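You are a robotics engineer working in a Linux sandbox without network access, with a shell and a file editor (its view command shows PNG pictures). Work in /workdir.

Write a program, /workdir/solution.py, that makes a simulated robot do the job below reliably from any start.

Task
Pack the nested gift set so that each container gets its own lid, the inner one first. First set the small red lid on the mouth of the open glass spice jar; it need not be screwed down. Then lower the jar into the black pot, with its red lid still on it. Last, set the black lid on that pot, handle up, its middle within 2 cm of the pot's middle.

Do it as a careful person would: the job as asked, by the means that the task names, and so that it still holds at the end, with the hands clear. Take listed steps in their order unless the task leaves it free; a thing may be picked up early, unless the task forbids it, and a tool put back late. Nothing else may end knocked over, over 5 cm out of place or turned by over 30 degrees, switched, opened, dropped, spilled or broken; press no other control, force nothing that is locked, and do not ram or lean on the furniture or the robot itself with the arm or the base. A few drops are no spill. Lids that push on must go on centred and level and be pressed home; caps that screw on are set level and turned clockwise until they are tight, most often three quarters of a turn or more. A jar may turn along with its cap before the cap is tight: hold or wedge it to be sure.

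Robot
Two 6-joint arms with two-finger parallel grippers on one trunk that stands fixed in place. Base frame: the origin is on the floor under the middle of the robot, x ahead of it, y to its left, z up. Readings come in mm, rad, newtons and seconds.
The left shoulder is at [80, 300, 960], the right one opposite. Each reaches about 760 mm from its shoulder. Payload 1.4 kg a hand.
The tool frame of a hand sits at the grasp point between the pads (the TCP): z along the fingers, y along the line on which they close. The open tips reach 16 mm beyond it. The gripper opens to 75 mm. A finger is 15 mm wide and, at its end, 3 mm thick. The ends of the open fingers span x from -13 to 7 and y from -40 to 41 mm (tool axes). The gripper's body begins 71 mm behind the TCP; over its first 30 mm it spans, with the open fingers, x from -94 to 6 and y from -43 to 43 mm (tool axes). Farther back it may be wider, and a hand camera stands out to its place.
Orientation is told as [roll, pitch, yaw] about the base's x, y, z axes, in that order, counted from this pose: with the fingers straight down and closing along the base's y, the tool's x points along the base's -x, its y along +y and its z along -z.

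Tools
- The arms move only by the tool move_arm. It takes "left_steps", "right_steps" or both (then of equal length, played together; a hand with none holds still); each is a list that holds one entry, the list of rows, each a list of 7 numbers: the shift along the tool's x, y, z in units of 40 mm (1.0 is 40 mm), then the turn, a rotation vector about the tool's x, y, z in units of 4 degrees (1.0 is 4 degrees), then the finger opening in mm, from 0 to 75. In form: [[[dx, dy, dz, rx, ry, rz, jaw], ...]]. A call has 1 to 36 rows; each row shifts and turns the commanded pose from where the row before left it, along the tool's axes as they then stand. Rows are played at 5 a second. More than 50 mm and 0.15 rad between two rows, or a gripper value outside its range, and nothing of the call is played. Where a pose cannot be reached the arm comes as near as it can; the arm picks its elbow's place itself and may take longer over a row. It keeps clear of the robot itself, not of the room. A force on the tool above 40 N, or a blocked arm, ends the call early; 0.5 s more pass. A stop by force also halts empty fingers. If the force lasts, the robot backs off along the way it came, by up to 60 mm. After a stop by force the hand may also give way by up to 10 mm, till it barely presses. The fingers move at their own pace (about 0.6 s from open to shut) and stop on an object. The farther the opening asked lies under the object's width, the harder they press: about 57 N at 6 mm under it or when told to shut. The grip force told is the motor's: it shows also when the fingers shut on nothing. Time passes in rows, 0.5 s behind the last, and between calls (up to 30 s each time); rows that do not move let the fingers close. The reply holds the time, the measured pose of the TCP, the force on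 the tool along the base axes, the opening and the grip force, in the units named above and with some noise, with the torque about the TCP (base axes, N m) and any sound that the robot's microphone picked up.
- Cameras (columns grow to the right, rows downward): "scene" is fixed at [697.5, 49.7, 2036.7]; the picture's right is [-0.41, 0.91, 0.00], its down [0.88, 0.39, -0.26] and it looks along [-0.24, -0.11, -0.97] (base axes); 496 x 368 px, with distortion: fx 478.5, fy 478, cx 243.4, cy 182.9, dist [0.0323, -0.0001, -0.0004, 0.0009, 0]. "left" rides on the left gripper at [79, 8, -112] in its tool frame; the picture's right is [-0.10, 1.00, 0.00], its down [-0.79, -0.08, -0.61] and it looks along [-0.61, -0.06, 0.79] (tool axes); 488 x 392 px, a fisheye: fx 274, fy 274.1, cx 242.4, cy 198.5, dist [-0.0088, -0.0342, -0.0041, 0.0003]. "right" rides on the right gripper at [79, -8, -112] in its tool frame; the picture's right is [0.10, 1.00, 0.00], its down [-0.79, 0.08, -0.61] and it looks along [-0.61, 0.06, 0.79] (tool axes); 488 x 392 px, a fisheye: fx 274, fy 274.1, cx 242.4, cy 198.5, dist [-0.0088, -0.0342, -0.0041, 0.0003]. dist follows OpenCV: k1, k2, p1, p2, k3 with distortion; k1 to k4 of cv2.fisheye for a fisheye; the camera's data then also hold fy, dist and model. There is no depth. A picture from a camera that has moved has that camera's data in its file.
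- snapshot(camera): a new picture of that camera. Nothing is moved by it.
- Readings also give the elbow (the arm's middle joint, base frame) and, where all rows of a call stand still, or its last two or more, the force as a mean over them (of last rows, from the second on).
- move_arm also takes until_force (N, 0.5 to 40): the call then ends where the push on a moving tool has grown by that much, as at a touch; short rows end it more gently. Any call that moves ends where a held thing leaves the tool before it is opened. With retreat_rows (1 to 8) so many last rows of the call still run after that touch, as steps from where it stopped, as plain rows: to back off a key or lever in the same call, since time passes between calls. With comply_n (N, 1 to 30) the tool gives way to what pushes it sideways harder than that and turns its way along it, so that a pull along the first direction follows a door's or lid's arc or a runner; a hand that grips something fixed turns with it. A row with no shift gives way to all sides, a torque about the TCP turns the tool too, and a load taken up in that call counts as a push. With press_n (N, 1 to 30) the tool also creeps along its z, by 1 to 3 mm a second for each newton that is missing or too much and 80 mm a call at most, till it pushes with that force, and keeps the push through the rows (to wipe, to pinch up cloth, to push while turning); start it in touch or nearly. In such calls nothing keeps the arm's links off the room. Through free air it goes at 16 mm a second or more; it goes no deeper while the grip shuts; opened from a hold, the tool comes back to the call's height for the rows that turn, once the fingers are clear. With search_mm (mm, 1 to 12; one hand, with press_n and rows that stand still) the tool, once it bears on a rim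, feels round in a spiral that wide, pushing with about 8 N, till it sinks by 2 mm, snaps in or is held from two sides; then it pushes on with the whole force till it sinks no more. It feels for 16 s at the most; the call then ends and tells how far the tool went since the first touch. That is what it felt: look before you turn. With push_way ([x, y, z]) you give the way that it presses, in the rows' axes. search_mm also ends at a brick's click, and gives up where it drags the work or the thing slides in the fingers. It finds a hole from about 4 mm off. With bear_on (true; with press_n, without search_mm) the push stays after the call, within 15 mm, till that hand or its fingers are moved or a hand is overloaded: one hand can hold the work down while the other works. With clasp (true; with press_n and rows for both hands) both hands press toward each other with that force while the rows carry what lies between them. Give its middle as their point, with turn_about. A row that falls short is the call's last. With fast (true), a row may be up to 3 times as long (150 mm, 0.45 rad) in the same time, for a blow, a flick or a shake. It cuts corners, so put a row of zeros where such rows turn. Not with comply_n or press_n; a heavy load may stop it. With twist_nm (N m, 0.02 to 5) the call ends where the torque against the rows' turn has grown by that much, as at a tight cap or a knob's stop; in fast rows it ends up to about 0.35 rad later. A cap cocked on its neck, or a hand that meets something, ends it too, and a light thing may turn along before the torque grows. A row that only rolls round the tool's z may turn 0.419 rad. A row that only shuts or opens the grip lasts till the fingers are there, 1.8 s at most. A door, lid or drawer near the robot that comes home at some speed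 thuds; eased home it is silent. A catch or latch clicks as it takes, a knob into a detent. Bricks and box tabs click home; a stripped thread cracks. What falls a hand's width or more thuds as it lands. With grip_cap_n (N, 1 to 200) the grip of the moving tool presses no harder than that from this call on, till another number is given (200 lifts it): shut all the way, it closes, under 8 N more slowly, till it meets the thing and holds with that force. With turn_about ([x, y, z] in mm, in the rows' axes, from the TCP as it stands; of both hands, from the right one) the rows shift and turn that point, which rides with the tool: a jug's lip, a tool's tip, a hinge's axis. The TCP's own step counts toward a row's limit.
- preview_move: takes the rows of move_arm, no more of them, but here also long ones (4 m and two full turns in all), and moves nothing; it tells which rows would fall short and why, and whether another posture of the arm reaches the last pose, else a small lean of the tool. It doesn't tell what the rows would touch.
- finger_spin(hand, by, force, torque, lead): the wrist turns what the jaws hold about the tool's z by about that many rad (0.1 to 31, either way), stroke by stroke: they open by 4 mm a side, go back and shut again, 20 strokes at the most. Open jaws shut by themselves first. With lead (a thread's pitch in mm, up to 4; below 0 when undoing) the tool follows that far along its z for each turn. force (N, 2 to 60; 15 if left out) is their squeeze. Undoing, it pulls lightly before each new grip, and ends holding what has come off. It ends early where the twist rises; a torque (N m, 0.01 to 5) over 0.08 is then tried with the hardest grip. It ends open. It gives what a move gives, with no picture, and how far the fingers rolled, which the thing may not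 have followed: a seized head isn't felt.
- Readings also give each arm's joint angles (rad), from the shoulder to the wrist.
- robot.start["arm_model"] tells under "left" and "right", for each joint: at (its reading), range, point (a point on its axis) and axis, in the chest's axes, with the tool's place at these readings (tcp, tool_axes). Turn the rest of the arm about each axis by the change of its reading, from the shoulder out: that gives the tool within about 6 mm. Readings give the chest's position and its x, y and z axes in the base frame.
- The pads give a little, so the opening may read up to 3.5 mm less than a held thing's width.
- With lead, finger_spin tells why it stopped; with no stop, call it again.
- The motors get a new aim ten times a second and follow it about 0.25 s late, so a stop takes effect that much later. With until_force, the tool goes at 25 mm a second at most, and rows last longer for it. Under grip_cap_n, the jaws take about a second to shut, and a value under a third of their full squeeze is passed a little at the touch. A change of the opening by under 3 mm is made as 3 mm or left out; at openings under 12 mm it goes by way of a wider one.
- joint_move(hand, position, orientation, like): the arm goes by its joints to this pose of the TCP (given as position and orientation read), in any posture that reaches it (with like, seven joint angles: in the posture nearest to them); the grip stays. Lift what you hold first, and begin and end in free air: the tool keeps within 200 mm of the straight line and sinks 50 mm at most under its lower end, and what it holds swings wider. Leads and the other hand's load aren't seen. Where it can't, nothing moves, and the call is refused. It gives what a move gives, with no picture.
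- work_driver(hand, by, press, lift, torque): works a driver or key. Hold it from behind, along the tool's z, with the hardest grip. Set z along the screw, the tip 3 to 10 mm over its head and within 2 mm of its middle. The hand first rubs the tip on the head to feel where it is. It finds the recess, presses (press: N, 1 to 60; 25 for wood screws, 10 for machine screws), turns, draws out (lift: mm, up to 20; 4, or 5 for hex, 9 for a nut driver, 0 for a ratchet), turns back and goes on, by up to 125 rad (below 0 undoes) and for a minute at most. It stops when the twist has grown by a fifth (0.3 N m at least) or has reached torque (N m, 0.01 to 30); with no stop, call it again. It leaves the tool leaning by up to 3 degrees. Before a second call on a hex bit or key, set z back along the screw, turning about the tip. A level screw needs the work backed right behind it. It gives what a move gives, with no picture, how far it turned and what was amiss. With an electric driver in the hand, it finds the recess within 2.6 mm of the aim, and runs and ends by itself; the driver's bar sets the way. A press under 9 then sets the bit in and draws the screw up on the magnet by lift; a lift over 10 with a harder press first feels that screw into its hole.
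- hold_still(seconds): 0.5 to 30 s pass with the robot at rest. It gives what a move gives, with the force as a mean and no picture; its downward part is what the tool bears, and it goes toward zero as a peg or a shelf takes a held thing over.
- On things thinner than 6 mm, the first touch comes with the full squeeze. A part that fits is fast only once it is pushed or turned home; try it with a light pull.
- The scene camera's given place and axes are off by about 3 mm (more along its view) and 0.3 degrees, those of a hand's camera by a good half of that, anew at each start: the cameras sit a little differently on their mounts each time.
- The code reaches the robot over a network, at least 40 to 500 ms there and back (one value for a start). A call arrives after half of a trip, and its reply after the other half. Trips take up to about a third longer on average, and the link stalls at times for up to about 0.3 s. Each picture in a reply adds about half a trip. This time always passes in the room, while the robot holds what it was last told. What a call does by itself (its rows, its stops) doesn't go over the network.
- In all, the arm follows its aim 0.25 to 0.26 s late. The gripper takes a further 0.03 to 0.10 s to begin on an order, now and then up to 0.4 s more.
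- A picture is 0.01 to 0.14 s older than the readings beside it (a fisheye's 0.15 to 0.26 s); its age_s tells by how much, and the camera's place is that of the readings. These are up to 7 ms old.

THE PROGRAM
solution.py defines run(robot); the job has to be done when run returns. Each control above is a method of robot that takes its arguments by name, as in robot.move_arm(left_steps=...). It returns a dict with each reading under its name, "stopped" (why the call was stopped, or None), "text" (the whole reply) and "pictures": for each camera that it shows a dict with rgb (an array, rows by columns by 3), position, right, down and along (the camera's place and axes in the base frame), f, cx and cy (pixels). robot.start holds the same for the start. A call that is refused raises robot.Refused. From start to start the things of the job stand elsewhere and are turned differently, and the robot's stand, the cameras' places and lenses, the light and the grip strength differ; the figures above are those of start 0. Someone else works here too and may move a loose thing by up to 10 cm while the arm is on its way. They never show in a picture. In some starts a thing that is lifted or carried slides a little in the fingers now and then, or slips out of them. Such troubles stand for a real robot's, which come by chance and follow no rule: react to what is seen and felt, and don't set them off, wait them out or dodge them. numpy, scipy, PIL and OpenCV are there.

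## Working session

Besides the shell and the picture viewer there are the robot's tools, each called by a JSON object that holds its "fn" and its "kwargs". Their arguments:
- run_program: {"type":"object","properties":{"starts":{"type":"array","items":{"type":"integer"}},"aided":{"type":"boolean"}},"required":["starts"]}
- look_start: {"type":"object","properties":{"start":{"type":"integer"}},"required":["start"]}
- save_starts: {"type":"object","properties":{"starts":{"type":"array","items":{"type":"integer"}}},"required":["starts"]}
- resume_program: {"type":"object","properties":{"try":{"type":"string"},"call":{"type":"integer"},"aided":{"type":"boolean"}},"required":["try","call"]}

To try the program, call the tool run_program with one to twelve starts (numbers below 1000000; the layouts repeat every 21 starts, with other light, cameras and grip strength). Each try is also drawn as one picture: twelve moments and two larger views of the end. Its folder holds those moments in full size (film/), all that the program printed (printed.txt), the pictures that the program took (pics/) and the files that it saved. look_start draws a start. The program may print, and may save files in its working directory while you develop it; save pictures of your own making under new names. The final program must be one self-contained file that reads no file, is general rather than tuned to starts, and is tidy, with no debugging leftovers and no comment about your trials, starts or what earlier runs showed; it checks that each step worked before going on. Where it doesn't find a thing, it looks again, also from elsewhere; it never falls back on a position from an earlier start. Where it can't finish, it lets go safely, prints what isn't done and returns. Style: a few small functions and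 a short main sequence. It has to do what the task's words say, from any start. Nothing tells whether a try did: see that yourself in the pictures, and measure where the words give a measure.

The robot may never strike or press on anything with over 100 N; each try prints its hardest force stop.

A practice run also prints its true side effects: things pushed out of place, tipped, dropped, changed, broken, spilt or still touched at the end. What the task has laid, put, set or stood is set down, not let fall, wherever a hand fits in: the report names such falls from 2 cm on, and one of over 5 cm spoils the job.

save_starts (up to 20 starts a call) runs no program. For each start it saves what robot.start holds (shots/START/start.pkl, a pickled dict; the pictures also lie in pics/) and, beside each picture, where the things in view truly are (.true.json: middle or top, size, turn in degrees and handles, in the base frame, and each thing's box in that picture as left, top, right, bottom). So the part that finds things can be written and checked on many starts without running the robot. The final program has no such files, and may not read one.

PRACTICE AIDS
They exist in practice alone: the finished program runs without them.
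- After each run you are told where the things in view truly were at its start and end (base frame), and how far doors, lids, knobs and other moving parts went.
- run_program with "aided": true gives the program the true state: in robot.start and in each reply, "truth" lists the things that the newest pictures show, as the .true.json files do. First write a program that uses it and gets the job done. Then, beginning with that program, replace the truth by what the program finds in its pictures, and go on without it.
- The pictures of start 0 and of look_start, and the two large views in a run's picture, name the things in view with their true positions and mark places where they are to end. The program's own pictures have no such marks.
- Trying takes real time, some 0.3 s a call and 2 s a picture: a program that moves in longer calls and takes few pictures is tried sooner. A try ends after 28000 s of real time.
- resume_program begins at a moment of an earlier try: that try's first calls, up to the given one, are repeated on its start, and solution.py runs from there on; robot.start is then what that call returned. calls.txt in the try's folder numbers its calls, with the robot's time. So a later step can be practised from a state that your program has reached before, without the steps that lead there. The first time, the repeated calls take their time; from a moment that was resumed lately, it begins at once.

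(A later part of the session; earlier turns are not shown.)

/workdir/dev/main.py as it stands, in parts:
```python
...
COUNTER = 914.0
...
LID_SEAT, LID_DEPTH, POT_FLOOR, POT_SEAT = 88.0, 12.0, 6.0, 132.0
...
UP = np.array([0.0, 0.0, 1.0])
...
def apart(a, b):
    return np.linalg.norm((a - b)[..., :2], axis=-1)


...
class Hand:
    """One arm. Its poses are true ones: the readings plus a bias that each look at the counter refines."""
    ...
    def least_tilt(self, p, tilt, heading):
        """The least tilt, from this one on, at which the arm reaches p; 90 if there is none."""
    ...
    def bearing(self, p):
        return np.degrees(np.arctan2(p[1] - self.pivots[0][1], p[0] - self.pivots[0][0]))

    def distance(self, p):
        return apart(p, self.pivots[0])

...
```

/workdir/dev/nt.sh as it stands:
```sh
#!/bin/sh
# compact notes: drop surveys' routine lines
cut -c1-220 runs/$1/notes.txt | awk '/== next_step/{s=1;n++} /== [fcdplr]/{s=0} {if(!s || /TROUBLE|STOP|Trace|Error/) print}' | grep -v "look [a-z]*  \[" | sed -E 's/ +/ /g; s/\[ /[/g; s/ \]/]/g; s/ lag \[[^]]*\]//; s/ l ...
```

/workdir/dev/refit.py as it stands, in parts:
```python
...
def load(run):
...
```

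```bash
cd /workdir && sh dev/nt.sh 015_start103 | head -150
```

```text
[9] == cap_jar
[9] aim red lid [33. 3.] bearing 3.03 (33,) -90.00
[13] fit red lid 1 [518.7 -274.8 913.2] q 1.00 | err [8.7 -4.8 -0.8]
[16] settle [33. 3.] miss [-0.5 0.3 1.3] tilt 33.00 
[17] fit red lid 1 [518.3 -274.8 913.5] q 1.00 | err [8.3 -4.8 -0.5]
[29] sink [33. 3.] miss [-0.8 0.6 0.7] tilt 33.00 0.73
[30] grip right 0.00 -> 38.10
[31] fit red lid 1 [517.9 -273.9 913.8] q 0.97 | err [8.9 -4.9 -0.2]
[33] settle [33.3 3.] miss [-0.8 -0. -2.5] tilt 33.31 
[34] fit red lid 1 [515.6 -274.9 939.6] lean [1.5 0.3] q 1.00 | err [6.8 -4.8 -0.4] tilt 1
[34] hold [8.3 0.2 17.9] -> [9.2 0.1 16.5] 33.31 -> 34.08 w 38.10
[37] settle [34.1 3.] miss [0.1 -0.5 0.3] tilt 34.08 
[41] settle [34.1 -4.9] miss [0.8 -0.4 1.1] tilt 34.08 
[42] fit red lid 1 [492. -336.2 1069.9] lean [0.6 0.6] q 0.99 | err [6.1 -5.1 0.9] tilt 1
[42] hold [9.2 0.1 16.5] -> [9.6 0. 15.8] 34.08 -> 34.59 w 38.10
[42] fit jar 1 [572.9 -344.4 913.9] q 0.74 | err [7.9 -5.4 -0.1]
[44] settle [34.6 -4.9] miss [-1. -0.5 0.4] tilt 34.59 
[54] sink [34.6 -4.9] miss [0.1 -0.2 -2.7] tilt 34.59 -2.67
[55] fit red lid 1 [566.8 -343.7 1024.6] lean [-2.2 0.1] q 0.72 | err [5.4 -5.7 3.6] tilt 1
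[55] hold [9.6 0. 15.8] -> [9.8 0.1 14.1] 34.59 -> 32.19 w 38.10
[55] fit jar 1 [573. -344.6 913.9] q 0.68 | err [8. -5.6 -0.1]
[68] sink [32.2 -4.9] miss [4. 0.1 23.6] tilt 32.62 23.57
[69] settle [32.2 -4.9] miss [-0.8 1.2 1.6] tilt 34.00 
[77] sink [32.2 -4.9] miss [1.4 -0.3 -1.2] tilt 32.19 -1.16
[78] fit red lid 1 [573.8 -344.8 1025.8] lean [3.9 0.] q 0.99 | err [6.5 -5.8 1.8] tilt 3
[78] hold [9.8 0.1 14.1] -> [9.7 0.1 15.6] 32.19 -> 34.57 w 38.10
[78] fit jar 1 [573.1 -344.8 913.9] q 0.53 | err [8.1 -5.8 -0.1]
[93] sink [34.6 -4.9] miss [-0.7 0.3 8.4] tilt 34.55 8.35
[94] grip right 62.10 -> 61.90
[101] == draw_pot
[107] settle [64.7 30.4] miss [-1. 0.7 -0.8] tilt 64.69 
[110] fit pot 3 [626.2 29.6 913.7] q 0.72 | err [10.2 -3.4 -0.3]
[115] sink [64.7 30.4] miss [-0.1 0.8 -2.3] tilt 64.69 -2.31
[116] grip right 0.00 -> 7.30
[118] grip right 31.30 -> 31.50
[125] == pack_jar
[125] aim jar [38.8 -4.9] bearing -4.93 (38.7890625,) -119.00
[129] fit jar 1 [573.7 -344.8 913.9] q 0.81 | err [7.7 -5.8 -0.1]
[134] settle [38.8 -4.9] miss [0.1 -0.2 -0.4] tilt 38.79 
[135] fit jar 1 [573.7 -345. 913.9] q 0.59 | err [7.7 -6. -0.1]
[159] sink [38.8 -4.9] miss [0.8 -0.1 1.] tilt 38.79 0.98
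[160] grip right 0.00 -> 42.00
[161] fit jar 1 [575.1 -346.2 913.9] q 0.71 | err [9.1 -6.2 -0.1]
[164] settle [38.8 -4.9] miss [-0.8 0.3 1.3] tilt 38.81 
[165] fit jar 1 [574.7 -344.7 943.3] lean [0.2 -0.5] q 0.74 | err [9.8 -5.1 -0.7]
[165] hold [41.5 -0. 61.3] -> [41.5 0.5 62.1] 38.81 -> 38.99 w 42.00
[169] settle [39. -4.9] miss [-0.6 0.4 -1.2] tilt 47.76 
[170] settle [39. 30.6] miss [-1.2 -2.4 0.7] tilt 53.34 
[173] look right MISS [0. 0. 0.] [0. 0. 0.]
[173] fit jar 1 [543.3 -15.4 1083.2] lean [-11.9 -7.8] q 0.65 | err [3.9 -1.2 1.6] tilt 14
[173] hold [41.5 0.5 62.1] -> [41.5 1.1 59.3] 38.99 -> 38.54 w 42.00
[173] fit pot 2 [551.9 -8.2 913.9] q 0.87 | err [6.9 -2.2 -0.1]
[205] sink [38.5 30.6] miss [-2.1 -0.6 0.6] tilt 41.78 0.57
[215] sink [38.5 30.6] miss [-1.8 -0.7 21.6] tilt 39.76 21.60
[216] grip right 56.00 -> 56.00
[223] == return_pot
[228] settle [61.5 30.6] miss [-0.8 1. 1.8] tilt 61.52 
[231] fit pot 3 [553.1 -9.3 913.9] q 0.74 | err [8.1 -3.3 -0.1]
[240] sink [61.5 30.6] miss [-0.2 -0.2 -0.1] tilt 61.52 -0.05
[241] grip right 0.00 -> 6.60
[243] grip right 30.60 -> 30.80
[250] == cover_pot
[250] aim black lid [64.2 -17.] bearing 3.00 (64.21875, np.int64(162)) -19.00
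[256] fit black lid 3 [543.3 325.6 914.4] q 0.84 | err [4.3 0.6 0.4]
[259] settle [64.2 -17.] miss [-0. 0.2 0.4] tilt 64.22 
[262] look left MISS [0. 0. 0.] [0. 0. 0.]
[262] fit black lid 3 [544.2 325.6 914.4] q 0.87 | err [5.2 0.6 0.4]
[280] sink [64.2 -17.] miss [0.4 1.1 0.] tilt 64.22 0.01
[281] grip left 0.00 -> 11.50
[284] fit black lid 3 [543.9 327.1 914.3] q 0.84 | err [4.9 1.1 0.3]
[289] settle [64.3 -17.] miss [-0.8 1.1 -2.] tilt 64.26 
[292] look left MISS [0. 0. 0.] [0. 0. 0.]
[292] fit black lid 3 [545.1 326.8 936.] lean [2.2 -0.7] q 0.73 | err [7.4 -0.6 -2.] tilt 2
[292] hold [54.5 2.9 30.5] -> [57.2 2.6 34.5] 64.26 -> 65.42 w 11.50
[296] settle [65.4 -17.] miss [0.2 -1. -1.3] tilt 65.42 
[298] settle [65.4 -27.7] miss [1. 0.5 1.] tilt 66.57 
[301] look left MISS [0. 0. 0.] [0. 0. 0.]
[301] fit black lid 3 [602.1 17.2 1091.6] lean [-2.5 -1.1] q 0.39 | err [4.5 -0.5 3.6] tilt 2
[301] hold [57.2 2.6 34.5] -> [54.2 3.6 32.7] 65.42 -> 64.92 w 11.50
[301] fit pot 3 [599.8 17.1 913.8] q 0.78 | err [8.8 -0.9 -0.2]
[302] settle [64.9 -27.7] miss [1.1 1. 1.2] tilt 66.10 
[314] sink [64.9 -27.7] miss [-0. 0.7 20.7] tilt 64.92 20.71
[316] grip left 35.50 -> 35.70
```

```bash
cd /workdir && sh dev/nt.sh 015_start73 | head -150; echo; sh dev/nt.sh 015_start71 | head -150
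```

```text
[9] == fetch_jar
[9] aim jar [51.3 6.2] bearing 6.17 (35,) 156.00
[13] fit jar 1 [686.9 -231.2 914.] q 0.72 | err [2.9 -2.2 -0.]
[19] settle [51.3 6.2] miss [1.6 -0.1 -1.9] tilt 53.75 
[20] fit jar 1 [686. -232.3 914.] q 0.65 | err [2. -3.3 -0.]
[46] sink [51.3 6.2] miss [-0.2 -0.3 -1.9] tilt 51.33 -1.88
[47] grip right 0.00 -> 42.30
[48] fit jar 1 [686.9 -231.6 914.1] q 0.89 | err [3.8 -2.6 0.1]
[51] settle [51.1 6.2] miss [-0.9 0.1 -1.1] tilt 51.10 
[52] fit jar 1 [682.9 -232.8 942.6] lean [-0.3 0.3] q 0.86 | err [1.6 -2.6 1.6]
[52] hold [57.4 -1.2 48.] -> [57.4 -1.6 45.7] 51.10 -> 50.53 w 42.30
[56] settle [50.5 -9.] miss [-0.3 -0.6 -2.9] tilt 50.53 
[80] sink [50.5 -9.] miss [2.2 -0.3 9.7] tilt 50.53 9.74
[81] grip right 66.30 -> 66.10
[88] == cap_jar
[88] aim red lid [33. 3.5] bearing 3.51 (33,) -90.00
[92] fit red lid 1 [512.2 -272.4 914.] q 1.00 | err [2.2 -2.4 0.]
[95] settle [33. 3.5] miss [0. -0.3 1.5] tilt 33.00 
[96] fit red lid 1 [512.2 -272.6 914.] q 1.00 | err [2.2 -2.6 -0.]
[111] sink [33. 3.5] miss [0.4 0.3 -0.4] tilt 33.00 -0.38
[112] grip right 0.00 -> 38.10
[113] fit red lid 1 [512.6 -273.7 913.9] q 1.00 | err [2.6 -2.7 -0.1]
[116] settle [33.1 3.5] miss [-0.2 -0.2 -1.8] tilt 33.07 
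[117] fit red lid 1 [511. -273.2 939.4] lean [1.4 0.4] q 1.00 | err [1.2 -3.2 0.4] tilt 1
[117] hold [8.8 -1.3 18.] -> [9.2 -1.4 17.3] 33.07 -> 33.53 w 38.10
[120] settle [33.5 3.5] miss [-0.7 0.1 2.] tilt 33.53 
[122] settle [33.5 -8.9] miss [0.8 0.2 -2.5] tilt 33.53 
[123] fit red lid 1 [471.1 -362.1 1065.2] lean [1.5 0.5] q 0.99 | err [0.3 -2.1 1.2]
[123] hold [9.2 -1.4 17.3] -> [9.7 -1.6 16.6] 33.53 -> 34.34 w 38.10
[123] fit jar 1 [550.5 -376.9 913.9] q 0.80 | err [2.5 -2.9 -0.1]
[126] settle [34.3 -8.9] miss [-0.6 0.7 -2.] tilt 34.34 
[133] sink [34.3 -8.9] miss [0.7 -0.3 0.7] tilt 34.34 0.72
[134] fit red lid 1 [545.8 -377. 1026.3] lean [0.1 0.9] q 0.99 | err [0.8 -2.9 0.3] tilt 1
[134] hold [9.7 -1.6 16.6] -> [9.6 -1.5 16.8] 34.34 -> 34.00 w 38.10
[134] fit jar 1 [550.6 -377.1 913.9] q 0.82 | err [2.6 -3.1 -0.1]
[144] sink [34. -8.9] miss [1.1 -0.6 21.1] tilt 34.14 21.07
[145] settle [34. -8.9] miss [-2.5 -0.6 0.2] tilt 34.00 
[152] sink [34. -8.9] miss [0.2 0. 0.4] tilt 34.00 0.36
[153] fit red lid 1 [550.4 -377.5 1026.2] lean [1.2 0.5] q 0.99 | err [0.6 -3.4 1.2]
[153] hold [9.6 -1.5 16.8] -> [9.7 -1.5 16.7] 34.00 -> 34.16 w 38.10
[153] fit jar 1 [551. -377.5 913.9] q 0.80 | err [3. -3.5 -0.1]
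[163] sink [34.2 -8.9] miss [-2. 0.3 21.6] tilt 34.10 21.61
[164] settle [34.2 -8.9] miss [-1.1 -0.3 -1.4] tilt 34.16 
[172] sink [34.2 -8.9] miss [-0.4 -0.4 -2.9] tilt 34.16 -2.93
[173] fit red lid 1 [549.3 -377.4 1023.3] lean [1.1 0.2] q 0.98 | err [0.5 -3.3 1.3]
[173] hold [9.7 -1.5 16.7] -> [9.7 -1.5 16.5] 34.16 -> 34.18 w 38.10
[173] fit jar 1 [550.8 -377.4 913.9] q 0.82 | err [2.8 -3.4 -0.1]
[188] sink [34.2 -8.9] miss [-0.7 0.5 10.1] tilt 34.18 10.08
[189] grip right 62.10 -> 61.90
[196] == draw_pot
[200] settle [52. 27.7] miss [-0.5 0.8 1.3] tilt 52.03 
[203] fit pot 3 [587.7 -24.6 913.9] q 0.71 | err [5.7 -2.6 -0.1]
[211] sink [52. 27.7] miss [-0.4 0.6 -0.1] tilt 52.03 -0.07
[212] grip right 0.00 -> 5.90
[214] grip right 29.90 -> 30.10
[221] == pack_jar
[221] aim jar [37.9 -8.8] bearing -8.82 (37.8984375,) 140.00
[225] fit jar 1 [552.9 -377.1 913.9] q 0.86 | err [2.9 -3.2 -0.1]
[228] settle [37.9 -8.8] miss [-0.2 1.5 1.4] tilt 37.90 
[229] fit jar 1 [553.4 -377.4 913.9] q 0.70 | err [3.4 -3.4 -0.1]
[255] sink [37.9 -8.8] miss [-0.5 0.2 -0.6] tilt 37.90 -0.58
[256] grip right 0.00 -> 42.30
[257] fit jar 1 [553.4 -378.5 913.9] q 0.77 | err [3.4 -3.5 -0.1]
[259] settle [37.7 -8.8] miss [-1.9 0.2 1.] tilt 37.74 
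[260] fit jar 1 [551.5 -377.3 943.1] lean [-0.2 -0.8] q 0.91 | err [2.4 -3. 0.1]
[260] hold [41. -1.7 62.7] -> [41. -0.8 62.9] 37.74 -> 37.52 w 42.30
[266] settle [37.5 -8.8] miss [-0.8 0.6 0.8] tilt 45.72 
[270] settle [37.5 27.6] miss [0.8 0.1 1.8] tilt 53.10 
[273] look right MISS [0. 0. 0.] [0. 0. 0.]
[273] fit jar 1 [561.8 -38.5 1084.3] lean [-14.5 -7.8] q 0.83 | err [2.1 -1.2 4.2] tilt 15
[273] hold [41. -0.8 62.9] -> [41.1 -1. 60.9] 37.52 -> 36.58 w 42.30
[273] fit pot 2 [569.9 -34.8 914.1] q 0.81 | err [5. -1.8 0.1]
[308] sink [36.6 27.6] miss [-0.6 -0.4 -2.5] tilt 40.76 -2.54
[316] sink [36.6 27.6] miss [-0.3 -0.4 17.3] tilt 38.67 17.29
[317] grip right 56.30 -> 56.30
[324] == cover_pot
[324] aim black lid [63.8 60.9] bearing 0.93 (63.7890625, np.int64(84)) -94.00
[325] TROUBLE left arm doesn't reach that far
[328] == cover_pot
[328] aim black lid [63.8 60.9] bearing 0.93 (63.7890625, np.int64(84)) -94.00
[329] TROUBLE left arm doesn't reach that far
[332] == cover_pot
[332] aim black lid [63.8 60.9] bearing 0.93 (63.7890625, np.int64(84)) -94.00
[333] TROUBLE left arm doesn't reach that far
[336] == cover_pot
[336] aim black lid [63.8 60.9] bearing 0.93 (63.7890625, np.int64(84)) -94.00
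[337] TROUBLE left arm doesn't reach that far
[340] == cover_pot
[340] aim black lid [63.8 60.9] bearing 0.93 (63.7890625, np.int64(84)) -94.00
[341] TROUBLE left arm doesn't reach that far
[344] == cover_pot
[344] aim black lid [63.8 60.9] bearing 0.94 (63.7890625, np.int64(84)) -94.00
[345] TROUBLE left arm doesn't reach that far
[348] == cover_pot
[348] aim black lid [63.8 60.9] bearing 0.94 (63.7890625, np.int64(84)) -94.00
[349] TROUBLE left arm doesn't reach that far
[352] == cover_pot
[352] aim black lid [63.8 60.9] bearing 0.95 (63.7890625, np.int64(84)) -94.00
[353] TROUBLE left arm doesn't reach that far
[356] == cover_pot
[356] aim black lid [63.8 60.9] bearing 0.95 (63.7890625, np.int64(84)) -94.00
[357] TROUBLE left arm doesn't reach that far
[360] == cover_pot
[360] aim black lid [63.8 60.9] bearing 0.94 (63.7890625, np.int64(84)) -94.00
[361] TROUBLE left arm doesn't reach that far

[9] == fetch_jar
[9] aim jar [35. 10.9] bearing 10.94 (35,) 132.00
[13] fit jar 1 [595.3 -196.8 914.] q 0.86 | err [2.3 -2.8 -0.]
[15] settle [35. 10.9] miss [-0.3 -0. 2.5] tilt 38.01 
[16] fit jar 1 [595.5 -197.1 914.] q 0.69 | err [2.5 -3.1 -0.]
[41] sink [35. 10.9] miss [-0.1 -0.3 0.4] tilt 35.00 0.38
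[42] grip right 0.00 -> 42.20
[43] fit jar 1 [595.3 -196.9 913.9] q 0.77 | err [2.3 -2.9 -0.1]
[46] settle [35.1 10.9] miss [-1.6 -0.6 -0.1] tilt 35.06 
[47] fit jar 1 [596. -197.1 940.4] lean [0.6 -0.2] q 0.81 | err [4.5 -2.3 -1.6]
[47] hold [40.1 -0.5 63.7] -> [40. -0.3 66.1] 35.06 -> 35.81 w 42.20
[50] settle [35.8 15.] miss [1.5 -0.1 0.5] tilt 35.81 
[70] sink [35.8 15.] miss [0.8 0.9 7.3] tilt 35.81 7.31
[71] grip right 66.20 -> 66.30
[78] == cap_jar
[78] aim red lid [33. 2.9] bearing 2.89 (33,) -90.00
[82] fit red lid 1 [561.9 -273.5 913.4] q 1.00 | err [1.9 -3.5 -0.6]
[84] settle [33. 2.9] miss [-1.7 -0.9 -0.8] tilt 33.00 
[85] fit red lid 1 [561.9 -273.5 913.5] q 1.00 | err [1.9 -3.5 -0.5]
[98] sink [33. 2.9] miss [0.3 0.1 0.9] tilt 33.00 0.87
[99] grip right 0.00 -> 38.00
[100] fit red lid 1 [562.4 -273.5 913.6] q 1.00 | err [2.4 -3.5 -0.4]
[103] settle [33.2 2.9] miss [-0.5 -0.4 -2.] tilt 33.24 
[104] fit red lid 1 [561. -273.6 939.8] lean [0.9 -0.1] q 1.00 | err [1.1 -3.6 -0.2]
[104] hold [9. -0.8 18.4] -> [9.6 -0.9 17.5] 33.24 -> 33.67 w 38.00
[105] settle [33.7 2.9] miss [-1.2 0.1 1.2] tilt 36.31 
[106] settle [33.7 14.9] miss [-0.3 0.8 -1.7] tilt 33.67 
[107] fit red lid 1 [455.1 -195.3 1066.3] lean [0.5 -0.2] q 0.96 | err [0.2 -3.3 1.3]
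[107] hold [9.6 -0.9 17.5] -> [9.7 -0.9 17.1] 33.67 -> 33.79 w 38.00
[107] fit jar 1 [533.3 -175. 914.] q 0.83 | err [2.3 -3. -0.]
[110] settle [33.8 14.9] miss [-0.7 0.2 -1.5] tilt 33.79 
[118] sink [33.8 14.9] miss [-0.4 -0. 0.7] tilt 33.79 0.66
[119] fit red lid 1 [527.3 -176.4 1025.9] lean [0.2 -0.1] q 0.98 | err [0.3 -3.4 0.9]
[119] hold [9.7 -0.9 17.1] -> [9.7 -0.9 17.] 33.79 -> 33.73 w 38.00
[119] fit jar 1 [532.8 -175.2 914.] q 0.74 | err [1.8 -3.2 -0.]
[130] sink [33.7 14.9] miss [0.5 -0.5 20.6] tilt 33.75 20.65
[131] settle [33.7 14.9] miss [-2.2 -0.8 -1.4] tilt 33.73 
[138] sink [33.7 14.9] miss [0.3 0.6 0.6] tilt 33.73 0.63
[139] fit red lid 1 [533.1 -175.1 1026.3] lean [0.6 0.4] q 0.97 | err [0.2 -4. 1.3]
[139] hold [9.7 -0.9 17.] -> [9.8 -1. 16.7] 33.73 -> 33.36 w 38.00
[139] fit jar 1 [533. -175.5 913.9] q 0.71 | err [2. -3.5 -0.1]
[149] sink [33.4 14.9] miss [-1.3 -0.2 22.2] tilt 33.51 22.23
[150] settle [33.4 14.9] miss [0.1 -0.1 -0.2] tilt 33.36 
[158] sink [33.4 14.9] miss [-0.1 -0.4 -0.7] tilt 33.36 -0.69
[159] fit red lid 1 [531.5 -174.9 1025.] lean [0.8 0.2] q 1.00 | err [0.6 -3.9 2.]
[159] hold [9.8 -1. 16.7] -> [9.8 -1. 17.] 33.36 -> 33.83 w 38.00
[159] fit jar 1 [533.1 -175.4 913.9] q 0.76 | err [2.1 -3.4 -0.1]
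[168] sink [33.8 14.9] miss [-0.5 1.4 21.8] tilt 33.62 21.76
[169] settle [33.8 14.9] miss [0.6 0.8 0.6] tilt 33.83 
[177] sink [33.8 14.9] miss [0.3 -0.4 -0.7] tilt 33.83 -0.70
[178] fit red lid 1 [535. -175. 1024.5] lean [0.2 -0.1] q 0.99 | err [1. -3. 0.5]
[178] hold [9.8 -1. 17.] -> [9.7 -1. 17.] 33.83 -> 33.66 w 38.00
[178] fit jar 1 [533. -175.3 913.9] q 0.79 | err [2. -3.3 -0.1]
[187] sink [33.7 14.9] miss [0.9 0.3 22.] tilt 33.73 22.00
[189] settle [33.7 14.9] miss [0.5 -0.3 -0.9] tilt 33.66 
[198] sink [33.7 14.9] miss [0.2 -0.1 -1.2] tilt 33.66 -1.22
[199] fit red lid 1 [533.6 -175.5 1024.5] lean [-0.2 -0.2] q 0.98 | err [0.6 -3.6 0.5] tilt 1
[199] hold [9.7 -1. 17.] -> [9.6 -0.9 17.2] 33.66 -> 33.53 w 38.00
[199] fit jar 1 [533.1 -175.3 913.9] q 0.76 | err [2.1 -3.3 -0.1]
[207] sink [33.5 14.9] miss [0.9 0.1 22.2] tilt 33.59 22.23
[209] settle [33.5 14.9] miss [-2.4 0.2 1.6] tilt 33.53 
[217] sink [33.5 14.9] miss [0. -0.2 -1.2] tilt 33.53 -1.19
[218] fit red lid 1 [532.5 -175.6 1024.3] lean [0.1 0.1] q 0.97 | err [0.5 -3.6 0.3]
[218] hold [9.6 -0.9 17.2] -> [9.7 -1. 17.1] 33.53 -> 33.68 w 38.00
[218] fit jar 1 [533.1 -175.4 913.9] q 0.76 | err [2.2 -3.4 -0.1]
[226] sink [33.7 14.9] miss [0.1 0.4 22.] tilt 33.61 21.98
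[227] settle [33.7 14.9] miss [0.1 -0.3 -1.7] tilt 33.68 
[235] sink [33.7 14.9] miss [0.8 0. -1.6] tilt 33.68 -1.63
[236] fit red lid 1 [532.4 -175.8 1024.] lean [0.6 -0.] q 0.99 | err [0.5 -3.8 1.]
[236] hold [9.7 -1. 17.1] -> [9.8 -1. 17.] 33.68 -> 33.83 w 38.00
[236] fit jar 1 [533.1 -175.3 913.9] q 0.76 | err [2.1 -3.3 -0.1]
[251] sink [33.8 14.9] miss [-1.4 0.3 10.4] tilt 33.83 10.37
[252] grip right 62.00 -> 62.00
[259] == pack_jar
[259] aim jar [33. 14.9] bearing 14.86 (33,) 136.00
[263] fit jar 1 [532.8 -174.7 914.] q 0.80 | err [1.8 -2.7 -0.]
[265] settle [33. 14.9] miss [-0.2 1. 0.9] tilt 33.00 
[266] fit jar 1 [532.8 -175.3 914.] q 0.76 | err [1.8 -3.3 -0.]
[294] sink [33. 14.9] miss [-1. 0.4 -1.7] tilt 33.00 -1.68
[295] grip right 0.00 -> 42.20
[296] fit jar 1 [532.8 -174.8 914.] q 0.66 | err [1.8 -2.8 -0.]
[298] settle [32.7 14.9] miss [-0.8 -0.6 -2.7] tilt 32.69 
[299] fit jar 1 [533.7 -174.6 936.2] lean [2.3 0.2] q 0.80 | err [5.7 -1.4 -3.8]
[299] hold [35.4 -0.2 65.8] -> [35.2 -0.2 70.] 32.69 -> 34.46 w 42.20
[303] settle [34.5 14.9] miss [-0.3 -0.1 -1.5] tilt 45.31 
[305] settle [34.5 36.3] miss [-0.2 -1.5 2.] tilt 42.70 
[308] fit jar 1 [452.7 -13.9 1078.8] lean [-7.3 -3.1] q 0.67 | err [6.4 3.4 -3.6] tilt 10
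[308] hold [35.2 -0.2 70.] -> [34.8 -0.5 73.1] 34.46 -> 34.88 w 42.20
[308] fit pot 2 [463.2 -5.6 914.] q 0.72 | err [3.2 -3.6 -0.]
[340] sink [34.9 36.3] miss [-1.6 -0.3 -2.4] tilt 34.87 -2.45
[358] sink [34.9 36.3] miss [0.8 0.6 5.8] tilt 34.88 5.80
[359] grip right 56.20 -> 56.40
[366] == cover_pot
[366] aim black lid [56.1 -46.8] bearing -1.78 (46.6015625, np.int64(129)) 126.00
[372] fit black lid 3 [648.3 281.7 914.1] q 0.99 | err [3.3 -2.3 0.1]
[375] settle [56.1 -46.8] miss [-0.3 -0. 1.] tilt 56.09 
[378] fit black lid 3 [648.1 281.7 914.4] q 0.80 | err [3.1 -2.3 0.4]
[387] sink [56.1 -46.8] miss [-0.3 -0.2 -0.] tilt 56.09 -0.04
[388] grip left 0.00 -> 11.60
[391] fit black lid 3 [647.7 281.9 914.5] q 0.78 | err [2.7 -2.1 0.5]
[394] settle [55.8 -46.8] miss [-0.7 -0.4 -1.7] tilt 55.78 
[397] fit black lid 3 [646.6 285.1 935.8] lean [-1.8 -4.3] q 0.77 | err [3.5 -2.5 -4.3]
[397] hold [50.8 0.9 36.2] -> [54.7 2.8 38.2] 55.78 -> 57.72 w 11.60
[402] settle [57.7 -46.8] miss [-0.8 0.4 2.6] tilt 77.39 
[403] settle [57.7 -37.1] miss [-0.2 2.8 1.1] tilt 57.72 
[406] look left MISS [0. 0. 0.] [0. 0. 0.]
[406] fit black lid 3 [459.4 -3.9 1094.1] lean [0. 0.8] q 0.79 | err [1.4 -1.5 4.1] tilt 1
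[406] hold [54.7 2.8 38.2] -> [49.8 -0.5 34.7] 57.72 -> 57.05 w 11.60
[406] fit pot 3 [463.6 -3.5 914.1] q 0.67 | err [3.6 -1.5 0.1]
[408] settle [57.1 -37.1] miss [0.1 1.6 1.4] tilt 57.05 
[427] sink [57.1 -37.1] miss [-0.4 -0.5 15.4] tilt 57.05 15.43
[429] grip left 35.60 -> 35.60
```

```bash
cd /workdir && sh dev/nt.sh 015_start69 | head -150; ls shots | head -50; cat shots/0/pics/*scene*.true.json | head -80
```

```text
[9] == cap_jar
[9] aim red lid [33.9 3.7] bearing 3.75 (33.890625,) -90.00
[13] fit red lid 1 [506.9 -269.5 913.] q 1.00 | err [-3.1 0.5 -1.]
[16] settle [33.9 3.7] miss [-0.1 -1.1 0.8] tilt 33.89 
[17] fit red lid 1 [507.3 -269.4 913.] q 1.00 | err [-2.7 0.6 -1.]
[30] sink [33.9 3.7] miss [-0.1 0.2 0.6] tilt 33.89 0.57
[31] grip right 0.00 -> 38.10
[32] fit red lid 1 [508.8 -267.4 913.3] q 0.97 | err [-2.2 0.6 -0.7]
[35] settle [34. 3.7] miss [-0.9 -0.1 -2.3] tilt 34.04 
[36] fit red lid 1 [505.3 -267.8 939.2] lean [1.6 -0.1] q 0.97 | err [-3.4 0.2 -0.8] tilt 1
[36] hold [8.4 0. 19.4] -> [9.4 -0.1 17.9] 34.04 -> 34.55 w 38.10
[40] settle [34.6 3.7] miss [0.1 1.4 -2.4] tilt 34.55 
[42] settle [34.6 15.7] miss [0.9 -0. -0.2] tilt 34.55 
[43] fit red lid 1 [486.1 -182. 1068.3] lean [1.2 -0.7] q 0.89 | err [-4.7 0.9 0.3] tilt 1
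[43] hold [9.4 -0.1 17.9] -> [10.1 -0. 16.8] 34.55 -> 35.30 w 38.10
[43] fit jar 1 [566.8 -158.1 914.] q 0.60 | err [-4.2 0.9 -0.]
[45] settle [35.3 15.7] miss [-0.2 -0.5 2.4] tilt 35.73 
[53] sink [35.3 15.7] miss [0.2 -0.1 -0.9] tilt 35.30 -0.86
[54] fit red lid 1 [560.1 -158.9 1025.2] lean [-0.8 -0.9] q 0.74 | err [-5.1 -0.1 1.2] tilt 1
[54] hold [10.1 -0. 16.8] -> [10.2 -0.1 15.8] 35.30 -> 33.82 w 38.10
[54] fit jar 1 [567.2 -158.5 914.] q 0.59 | err [-3.8 0.5 -0.]
[64] sink [33.8 15.7] miss [-0.5 -0.1 21.6] tilt 34.38 21.61
[65] settle [33.8 15.7] miss [-0.7 0.2 -0.4] tilt 36.89 
[73] sink [33.8 15.7] miss [-0. -0.4 -1.2] tilt 34.70 -1.18
[74] fit red lid 1 [566.4 -158.3 1023.8] lean [2.4 0.4] q 0.92 | err [-4.3 -0.2 0.8] tilt 1
[74] hold [10.2 -0.1 15.8] -> [10.2 -0. 16.8] 33.82 -> 35.53 w 38.10
[74] fit jar 1 [567. -158.9 914.] q 0.55 | err [-4. 0.1 -0.]
[83] sink [35.5 15.7] miss [1. 0.7 20.5] tilt 34.84 20.49
[84] settle [35.5 15.7] miss [-0.3 0.3 1.3] tilt 36.81 
[91] sink [35.5 15.7] miss [-0.1 -0.7 0.9] tilt 35.53 0.89
[92] fit red lid 1 [564.6 -159.6 1028.6] lean [0.8 -0.1] q 0.84 | err [-5.3 0.3 1.6] tilt 1
[92] hold [10.2 -0. 16.8] -> [10.6 -0.1 16.] 35.53 -> 35.43 w 38.10
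[92] fit jar 1 [566.8 -158.6 914.] q 0.61 | err [-4.2 0.4 -0.]
[108] sink [35.4 15.7] miss [-1.2 0.8 9.4] tilt 35.44 9.44
[109] grip right 61.80 -> 61.80
[116] == pack_jar
[116] aim jar [42.4 15.3] bearing 15.34 (42.3515625,) -29.00
[120] fit jar 1 [569.1 -157.7 913.9] q 0.77 | err [-3.9 1.4 -0.1]
[123] settle [42.4 15.3] miss [0.7 -1.2 1.7] tilt 42.35 
[124] fit jar 1 [569.5 -157.7 913.9] q 0.50 | err [-3.5 1.3 -0.1]
[151] sink [42.4 15.3] miss [-0.1 -0.7 -0.3] tilt 42.35 -0.30
[152] grip right 0.00 -> 41.30
[153] fit jar 1 [571.2 -157.2 913.9] q 0.69 | err [-1.8 0.8 -0.1]
[156] settle [42.3 15.3] miss [-1.9 0.3 -1.1] tilt 42.25 
[157] fit jar 1 [569.4 -158.3 939.4] lean [1.4 0.8] q 0.69 | err [-0.4 1.4 -1.6] tilt 1
[157] hold [43.5 -0.4 58.4] -> [43.4 -0.7 59.9] 42.25 -> 43.15 w 41.30
[163] settle [43.2 15.3] miss [-0.8 -0. 8.6] tilt 49.01 
[169] settle [43.2 30.] miss [-1.3 -0.3 6.6] tilt 55.23 
[172] fit jar 1 [560.5 -8.2 1088.3] lean [-10.2 -6.2] q 0.67 | err [0.6 4.3 0.2] tilt 14
[172] hold [43.4 -0.7 59.9] -> [43.9 -0. 58.3] 43.15 -> 43.81 w 41.30
[172] fit pot 2 [572.2 -6.5 914.] q 0.81 | err [-1.8 -0.5 -0.]
[203] sink [43.8 30.] miss [-4.9 -2.2 0.8] tilt 43.74 0.76
[218] sink [43.8 30.] miss [0.1 -0.3 16.1] tilt 43.80 16.05
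[219] grip right 55.30 -> 55.10
[226] == cover_pot
[226] aim black lid [62.5 -69.4] bearing -9.45 (62.5, np.int64(93)) 92.00
[227] TROUBLE left arm doesn't reach that far
[230] == cover_pot
[230] aim black lid [62.5 -69.5] bearing -9.46 (62.5, np.int64(93)) 92.00
[231] TROUBLE left arm doesn't reach that far
[234] == cover_pot
[234] aim black lid [62.5 -69.5] bearing -9.46 (62.5, np.int64(93)) 92.00
[235] TROUBLE left arm doesn't reach that far
[238] == cover_pot
[238] aim black lid [62.5 -69.5] bearing -9.46 (62.5, np.int64(93)) 92.00
[239] TROUBLE left arm doesn't reach that far
[242] == cover_pot
[242] aim black lid [62.5 -69.5] bearing -9.47 (62.5, np.int64(93)) 92.00
[243] TROUBLE left arm doesn't reach that far
[246] == cover_pot
[246] aim black lid [62.5 -69.5] bearing -9.45 (62.5, np.int64(93)) 92.00
[247] TROUBLE left arm doesn't reach that far
[250] == cover_pot
[250] aim black lid [62.5 -69.5] bearing -9.46 (62.5, np.int64(93)) 92.00
[251] TROUBLE left arm doesn't reach that far
[254] == cover_pot
[254] aim black lid [62.5 -69.5] bearing -9.46 (62.5, np.int64(93)) 92.00
[255] TROUBLE left arm doesn't reach that far
[258] == cover_pot
[258] aim black lid [62.5 -69.4] bearing -9.45 (62.5, np.int64(93)) 92.00
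[259] TROUBLE left arm doesn't reach that far
[262] == cover_pot
[262] aim black lid [62.5 -69.5] bearing -9.46 (62.5, np.int64(93)) 92.00
[263] TROUBLE left arm doesn't reach that far
[266] == cover_pot
[266] aim black lid [62.5 -69.5] bearing -9.47 (62.5, np.int64(93)) 92.00
[267] TROUBLE left arm doesn't reach that far
[270] == cover_pot
[270] aim black lid [62.5 -69.5] bearing -9.47 (62.5, np.int64(93)) 92.00
[271] TROUBLE left arm doesn't reach that far
0
1
10
11
12
13
14
15
16
17
18
19
2
20
21
22
23
24
25
26
27
28
29
3
30
31
32
33
34
35
36
37
38
39
4
5
6
7
8
9
{"time_s": 0.0, "things": [{"name": "lid", "centre": [510.0, -270.0, 923.0], "size": [39.0, 39.0, 18.0], "yaw": -90.0, "tilt": 0, "foot_top_z": [914.0, 932.0], "box": [141, 174, 159, 191]}, {"name": "paprika jar", "centre": [660.0, -295.0, 964.0], "size": [43.0, 43.0, 100.0], "yaw": 3.0, "tilt": 0, "foot_top_z": [914.0, 1014.0], "box": [92, 221, 121, 245]}, {"name": "black pot", "centre": [596.0, 0.0, 983.0], "size": [162.0, 225.0, 138.0], "yaw": 175.0, "tilt": 0, "foot_top_z": [914.0, 1052.0], "box": [188, 216, 289, 296]}, {"name": "black pot lid", "centre": [570.0, 275.0, 949.0], "size": [165.0, 165.0, 70.0], "yaw": -20.0, "tilt": 0, "foot_top_z": [914.0, 984.0], "handles": [[570.0, 275.0, 974.0]], "box": [318, 263, 394, 341]}]}
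```

```bash
cd /workdir && cat > /tmp/lay.py <<'E'
import json, glob, numpy as np
for s in range(0,40):
    f=glob.glob(f'shots/{s}/pics/*scene*.true.json')[0]
    T={t['name']:t for t in json.load(open(f))['things']}
    out=[]
    for n in ('lid','paprika jar','black pot','black pot lid'):
        t=T.get(n)
        if t is None: out.append('None'); continue
        c=np.array(t['centre'])
        sh=np.array([80,300]) if n=='black pot lid' else np.array([80,-300])
        out.append(f"{c[0]:4.0f},{c[1]:5.0f} d={np.linalg.norm(c[:2]-sh):3.0f} y={t['yaw']:5.0f}")
    print(s,' | '.join(out), [n for n in T if n not in ('lid','paprika jar','black pot','black pot lid')])
E
python /tmp/lay.py; python - <<'E'
import pickle, numpy as np
s=pickle.load(open('/workdir/shots/0/start.pkl','rb'))
m=s['arm_model']['left']
for k in m: print(k, m[k])
E
```

```text
0  510, -270 d=431 y=  -90 |  660, -295 d=580 y=    3 |  596,    0 d=597 y=  175 |  570,  275 d=491 y=  -20 []
1  510, -270 d=431 y=  -90 |  635, -165 d=571 y= -174 |  433,  -41 d=438 y=   -6 |  560,  241 d=484 y=  -39 []
2  510, -270 d=431 y=  -90 |  650, -195 d=580 y= -142 |  465,  -69 d=449 y=  127 |  431,  226 d=359 y= -135 []
3  510, -270 d=431 y=  -90 |  669, -261 d=590 y= -142 |  493,  -15 d=502 y=   -2 |  547,  324 d=468 y=  -62 []
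4  510, -270 d=431 y=  -90 |  635, -188 d=566 y=  123 |  472,   16 d=504 y= -150 |  597,  299 d=517 y=    1 []
5  560, -220 d=487 y=  -90 |  699, -269 d=620 y= -116 |  498,  -27 d=499 y= -108 |  668,  270 d=589 y=  -16 []
6  510, -270 d=431 y=  -90 |  571, -159 d=511 y=  -29 |  574,   -6 d=575 y=  -88 |  434,  237 d=360 y=   92 []
7  510, -220 d=437 y=  -90 |  586, -282 d=506 y=  -10 |  434,  -29 d=446 y= -113 |  564,  308 d=484 y=  177 []
8  560, -270 d=481 y=  -90 |  593, -194 d=524 y=  132 |  460,   -2 d=483 y=  172 |  645,  284 d=565 y=  126 []
9  510, -270 d=431 y=  -90 |  605, -333 d=526 y=  151 |  563,  -70 d=535 y= -167 |  549,  270 d=470 y= -158 []
10  510, -270 d=431 y=  -90 |  684, -229 d=608 y=  156 |  582,  -22 d=574 y=  141 |  539,  309 d=459 y=  -94 []
11  560, -320 d=480 y=  -90 |  692, -388 d=618 y= -105 |  472,  -41 d=470 y=   98 |  690,  274 d=611 y=  -66 []
12  560, -270 d=481 y=  -90 |  667, -164 d=603 y=   34 |  473,  -84 d=448 y=  -69 |  645,  254 d=567 y=   67 []
13  510, -270 d=431 y=  -90 |  693, -126 d=637 y= -176 |  448, -115 d=412 y=  -64 |  507,  226 d=433 y=  161 []
14  560, -270 d=481 y=  -90 |  737, -302 d=657 y=  -53 |  515,  -59 d=497 y=   99 |  652,  264 d=573 y=  131 []
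15  510, -270 d=431 y=  -90 |  679, -112 d=628 y=  159 |  448,  -10 d=469 y=   34 |  460,  324 d=381 y= -142 []
16  510, -170 d=449 y=  -90 |  620, -166 d=556 y= -161 |  453,   -1 d=478 y=    1 |  528,  359 d=452 y=   38 []
17  510, -170 d=449 y=  -90 |  625, -234 d=549 y=  125 |  548,   20 d=567 y=  124 |  485,  299 d=405 y=  -69 []
18  560, -320 d=480 y=  -90 |  608, -211 d=535 y=  138 |  485,  -11 d=498 y=   95 |  558,  309 d=478 y= -158 []
19  510, -270 d=431 y=  -90 |  565, -339 d=487 y= -118 |  616,   33 d=631 y=  172 |  539,  325 d=460 y=  -19 []
20  560, -220 d=487 y=  -90 |  698, -144 d=637 y=  128 |  469,   -3 d=489 y=  143 |  530,  395 d=460 y= -106 []
21  510, -270 d=431 y=  -90 |  660, -295 d=580 y=    3 |  596,    0 d=597 y=  175 |  570,  275 d=491 y=  -20 []
22  510, -270 d=431 y=  -90 |  635, -165 d=571 y= -174 |  433,  -41 d=438 y=   -6 |  560,  241 d=484 y=  -39 []
23  510, -270 d=431 y=  -90 |  650, -195 d=580 y= -142 |  465,  -69 d=449 y=  127 |  431,  226 d=359 y= -135 []
24  510, -270 d=431 y=  -90 |  669, -261 d=590 y= -142 |  493,  -15 d=502 y=   -2 |  547,  324 d=468 y=  -62 []
25  510, -270 d=431 y=  -90 |  635, -188 d=566 y=  123 |  472,   16 d=504 y= -150 |  597,  299 d=517 y=    1 []
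26  560, -220 d=487 y=  -90 |  699, -269 d=620 y= -116 |  498,  -27 d=499 y= -108 |  668,  270 d=589 y=  -16 []
27  510, -270 d=431 y=  -90 |  571, -159 d=511 y=  -29 |  574,   -6 d=575 y=  -88 |  434,  237 d=360 y=   92 []
28  510, -220 d=437 y=  -90 |  586, -282 d=506 y=  -10 |  434,  -29 d=446 y= -113 |  564,  308 d=484 y=  177 []
29  560, -270 d=481 y=  -90 |  593, -194 d=524 y=  132 |  460,   -2 d=483 y=  172 |  645,  284 d=565 y=  126 []
30  510, -270 d=431 y=  -90 |  605, -333 d=526 y=  151 |  563,  -70 d=535 y= -167 |  549,  270 d=470 y= -158 []
31  510, -270 d=431 y=  -90 |  684, -229 d=608 y=  156 |  582,  -22 d=574 y=  141 |  539,  309 d=459 y=  -94 []
32  560, -320 d=480 y=  -90 |  692, -388 d=618 y= -105 |  472,  -41 d=470 y=   98 |  690,  274 d=611 y=  -66 []
33  560, -270 d=481 y=  -90 |  667, -164 d=603 y=   34 |  473,  -84 d=448 y=  -69 |  645,  254 d=567 y=   67 []
34  510, -270 d=431 y=  -90 |  693, -126 d=637 y= -176 |  448, -115 d=412 y=  -64 |  507,  226 d=433 y=  161 []
35  560, -270 d=481 y=  -90 |  737, -302 d=657 y=  -53 |  515,  -59 d=497 y=   99 |  652,  264 d=573 y=  131 []
36  510, -270 d=431 y=  -90 |  679, -112 d=628 y=  159 |  448,  -10 d=469 y=   34 |  460,  324 d=381 y= -142 []
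37  510, -170 d=449 y=  -90 |  620, -166 d=556 y= -161 |  453,   -1 d=478 y=    1 |  528,  359 d=452 y=   38 []
38  510, -170 d=449 y=  -90 |  625, -234 d=549 y=  125 |  548,   20 d=567 y=  124 |  485,  299 d=405 y=  -69 []
39  560, -320 d=480 y=  -90 |  608, -211 d=535 y=  138 |  485,  -11 d=498 y=   95 |  558,  309 d=478 y= -158 []
at [-0.00541, 0.08343, 0.0, 1.52681, 1.53048, 1.57586, -0.00436]
range [[-2.58309, 3.01942], [-1.53589, 2.05949], [0.0, 0.0], [0.03491, 3.05433], [-1.53589, 1.53589], [0.03491, 3.10669], [-2.05949, 2.05949]]
point [[60.0, 300.0, -40.9], [80.0, 300.1, 0.0], [80.0, 300.1, 0.0], [102.0, 300.2, 263.1], [349.2, 301.6, 313.4], [388.7, 301.8, 239.4], [349.3, 301.8, 204.1]]
axis [[0.0, 0.0, -1.0], [-0.0055, 1.0, 0.0], [0.0, 0.0, 0.0], [-0.0055, 1.0, 0.0], [-0.0055, 1.0, 0.0], [1.0, 0.0055, 0.0007], [-0.0007, -0.005, 1.0]]
slides [False, False, False, False, False, False, False]
tcp [305.4, 302.4, 73.0]
tool_axes [[-1.0, -0.0011, -0.0007], [-0.0011, 1.0, 0.005], [0.0007, 0.005, -1.0]]
```

View /workdir/start0/pics/000_scene.png

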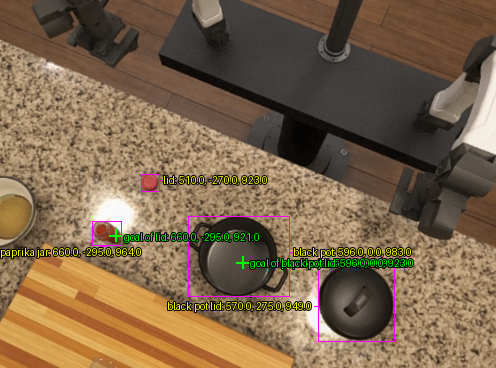

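```bash
cd /workdir && cat > /tmp/reach.py <<'E'
import sys, json, glob, pickle, numpy as np
sys.path.insert(0,'dev')
from main import *
class R: pass
r=R(); r.start=pickle.load(open('shots/0/start.pkl','rb'))
h=Hand(r,'left')
for s in range(21):
    f=glob.glob(f'shots/{s}/pics/*scene*.true.json')[0]
    T={t['name']:t for t in json.load(open(f))['things']}
    lid=np.r_[T['black pot lid']['centre'][:2],COUNTER]; pot=np.r_[T['black pot']['centre'][:2],COUNTER]
    b=h.bearing(lid); off=(T['black pot lid']['yaw']-b+90)%180-90
    tilt=h.least_tilt(pot+UP*(POT_SEAT+62+25),35,h.bearing(pot))
    row=[]
    for o in (-90,-75,-60,-45,-30,0,30,45,60,75,90):
        row.append(f"{h.least_tilt(lid+UP*92,30,b+o):3.0f}")
    print(f"{s:2d} d={h.distance(lid):3.0f} off={off:4.0f} pot-tilt={tilt:3.0f} gap={apart(lid,pot):3.0f} |",' '.join(row))
E
python /tmp/reach.py
```

```text
 0 d=511 off= -17 pot-tilt= 65 gap=276 |  90  90  44  34  30  30  30  34  44  90  90
 1 d=503 off= -32 pot-tilt= 46 gap=309 |  90  90  41  31  30  30  30  31  41  90  90
 2 d=378 off=  56 pot-tilt= 53 gap=297 |  90  30  30  30  30  30  30  30  30  30  90
 3 d=488 off= -65 pot-tilt= 51 gap=343 |  90  90  34  30  30  30  30  30  34  90  90
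 4 d=537 off=   1 pot-tilt= 45 gap=309 |  90  90  53  41  36  32  35  41  53  90  90
 5 d=609 off= -13 pot-tilt= 53 gap=342 |  90  90  76  60  52  47  52  60  76  90  90
 6 d=379 off= -78 pot-tilt= 62 gap=280 |  90  30  30  30  30  30  30  30  30  30  90
 7 d=504 off=  -4 pot-tilt= 45 gap=361 |  90  90  41  32  30  30  30  32  41  90  90
 8 d=585 off= -52 pot-tilt= 45 gap=341 |  90  90  70  54  46  42  46  54  70  90  90
 9 d=490 off=  26 pot-tilt= 67 gap=340 |  90  90  35  30  30  30  30  30  35  90  90
10 d=479 off=  85 pot-tilt= 65 gap=334 |  90  90  30  30  30  30  30  30  30  90  90
11 d=631 off= -64 pot-tilt= 51 gap=383 |  90  90  81  66  57  51  57  66  82  90  90
12 d=587 off=  71 pot-tilt= 56 gap=379 |  90  90  70  54  47  42  47  54  70  90  90
13 d=453 off= -10 pot-tilt= 56 gap=346 |  90  48  30  30  30  30  30  30  30  48  90
14 d=593 off= -46 pot-tilt= 58 gap=351 |  90  90  72  56  48  44  48  56  72  90  90
15 d=401 off=  35 pot-tilt= 44 gap=334 |  90  30  30  30  30  30  30  30  30  30  90
16 d=472 off=  31 pot-tilt= 44 gap=368 |  90  90  30  30  30  30  30  30  30  90  90
17 d=425 off= -69 pot-tilt= 55 gap=286 |  90  30  30  30  30  30  30  30  30  30  90
18 d=498 off=  21 pot-tilt= 49 gap=328 |  90  90  38  30  30  30  30  30  38  90  90
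19 d=480 off= -22 pot-tilt= 65 gap=302 |  90  90  30  30  30  30  30  30  30  90  90
20 d=480 off=  63 pot-tilt= 47 gap=403 |  90  90  30  30  30  30  30  30  30  90  90
```

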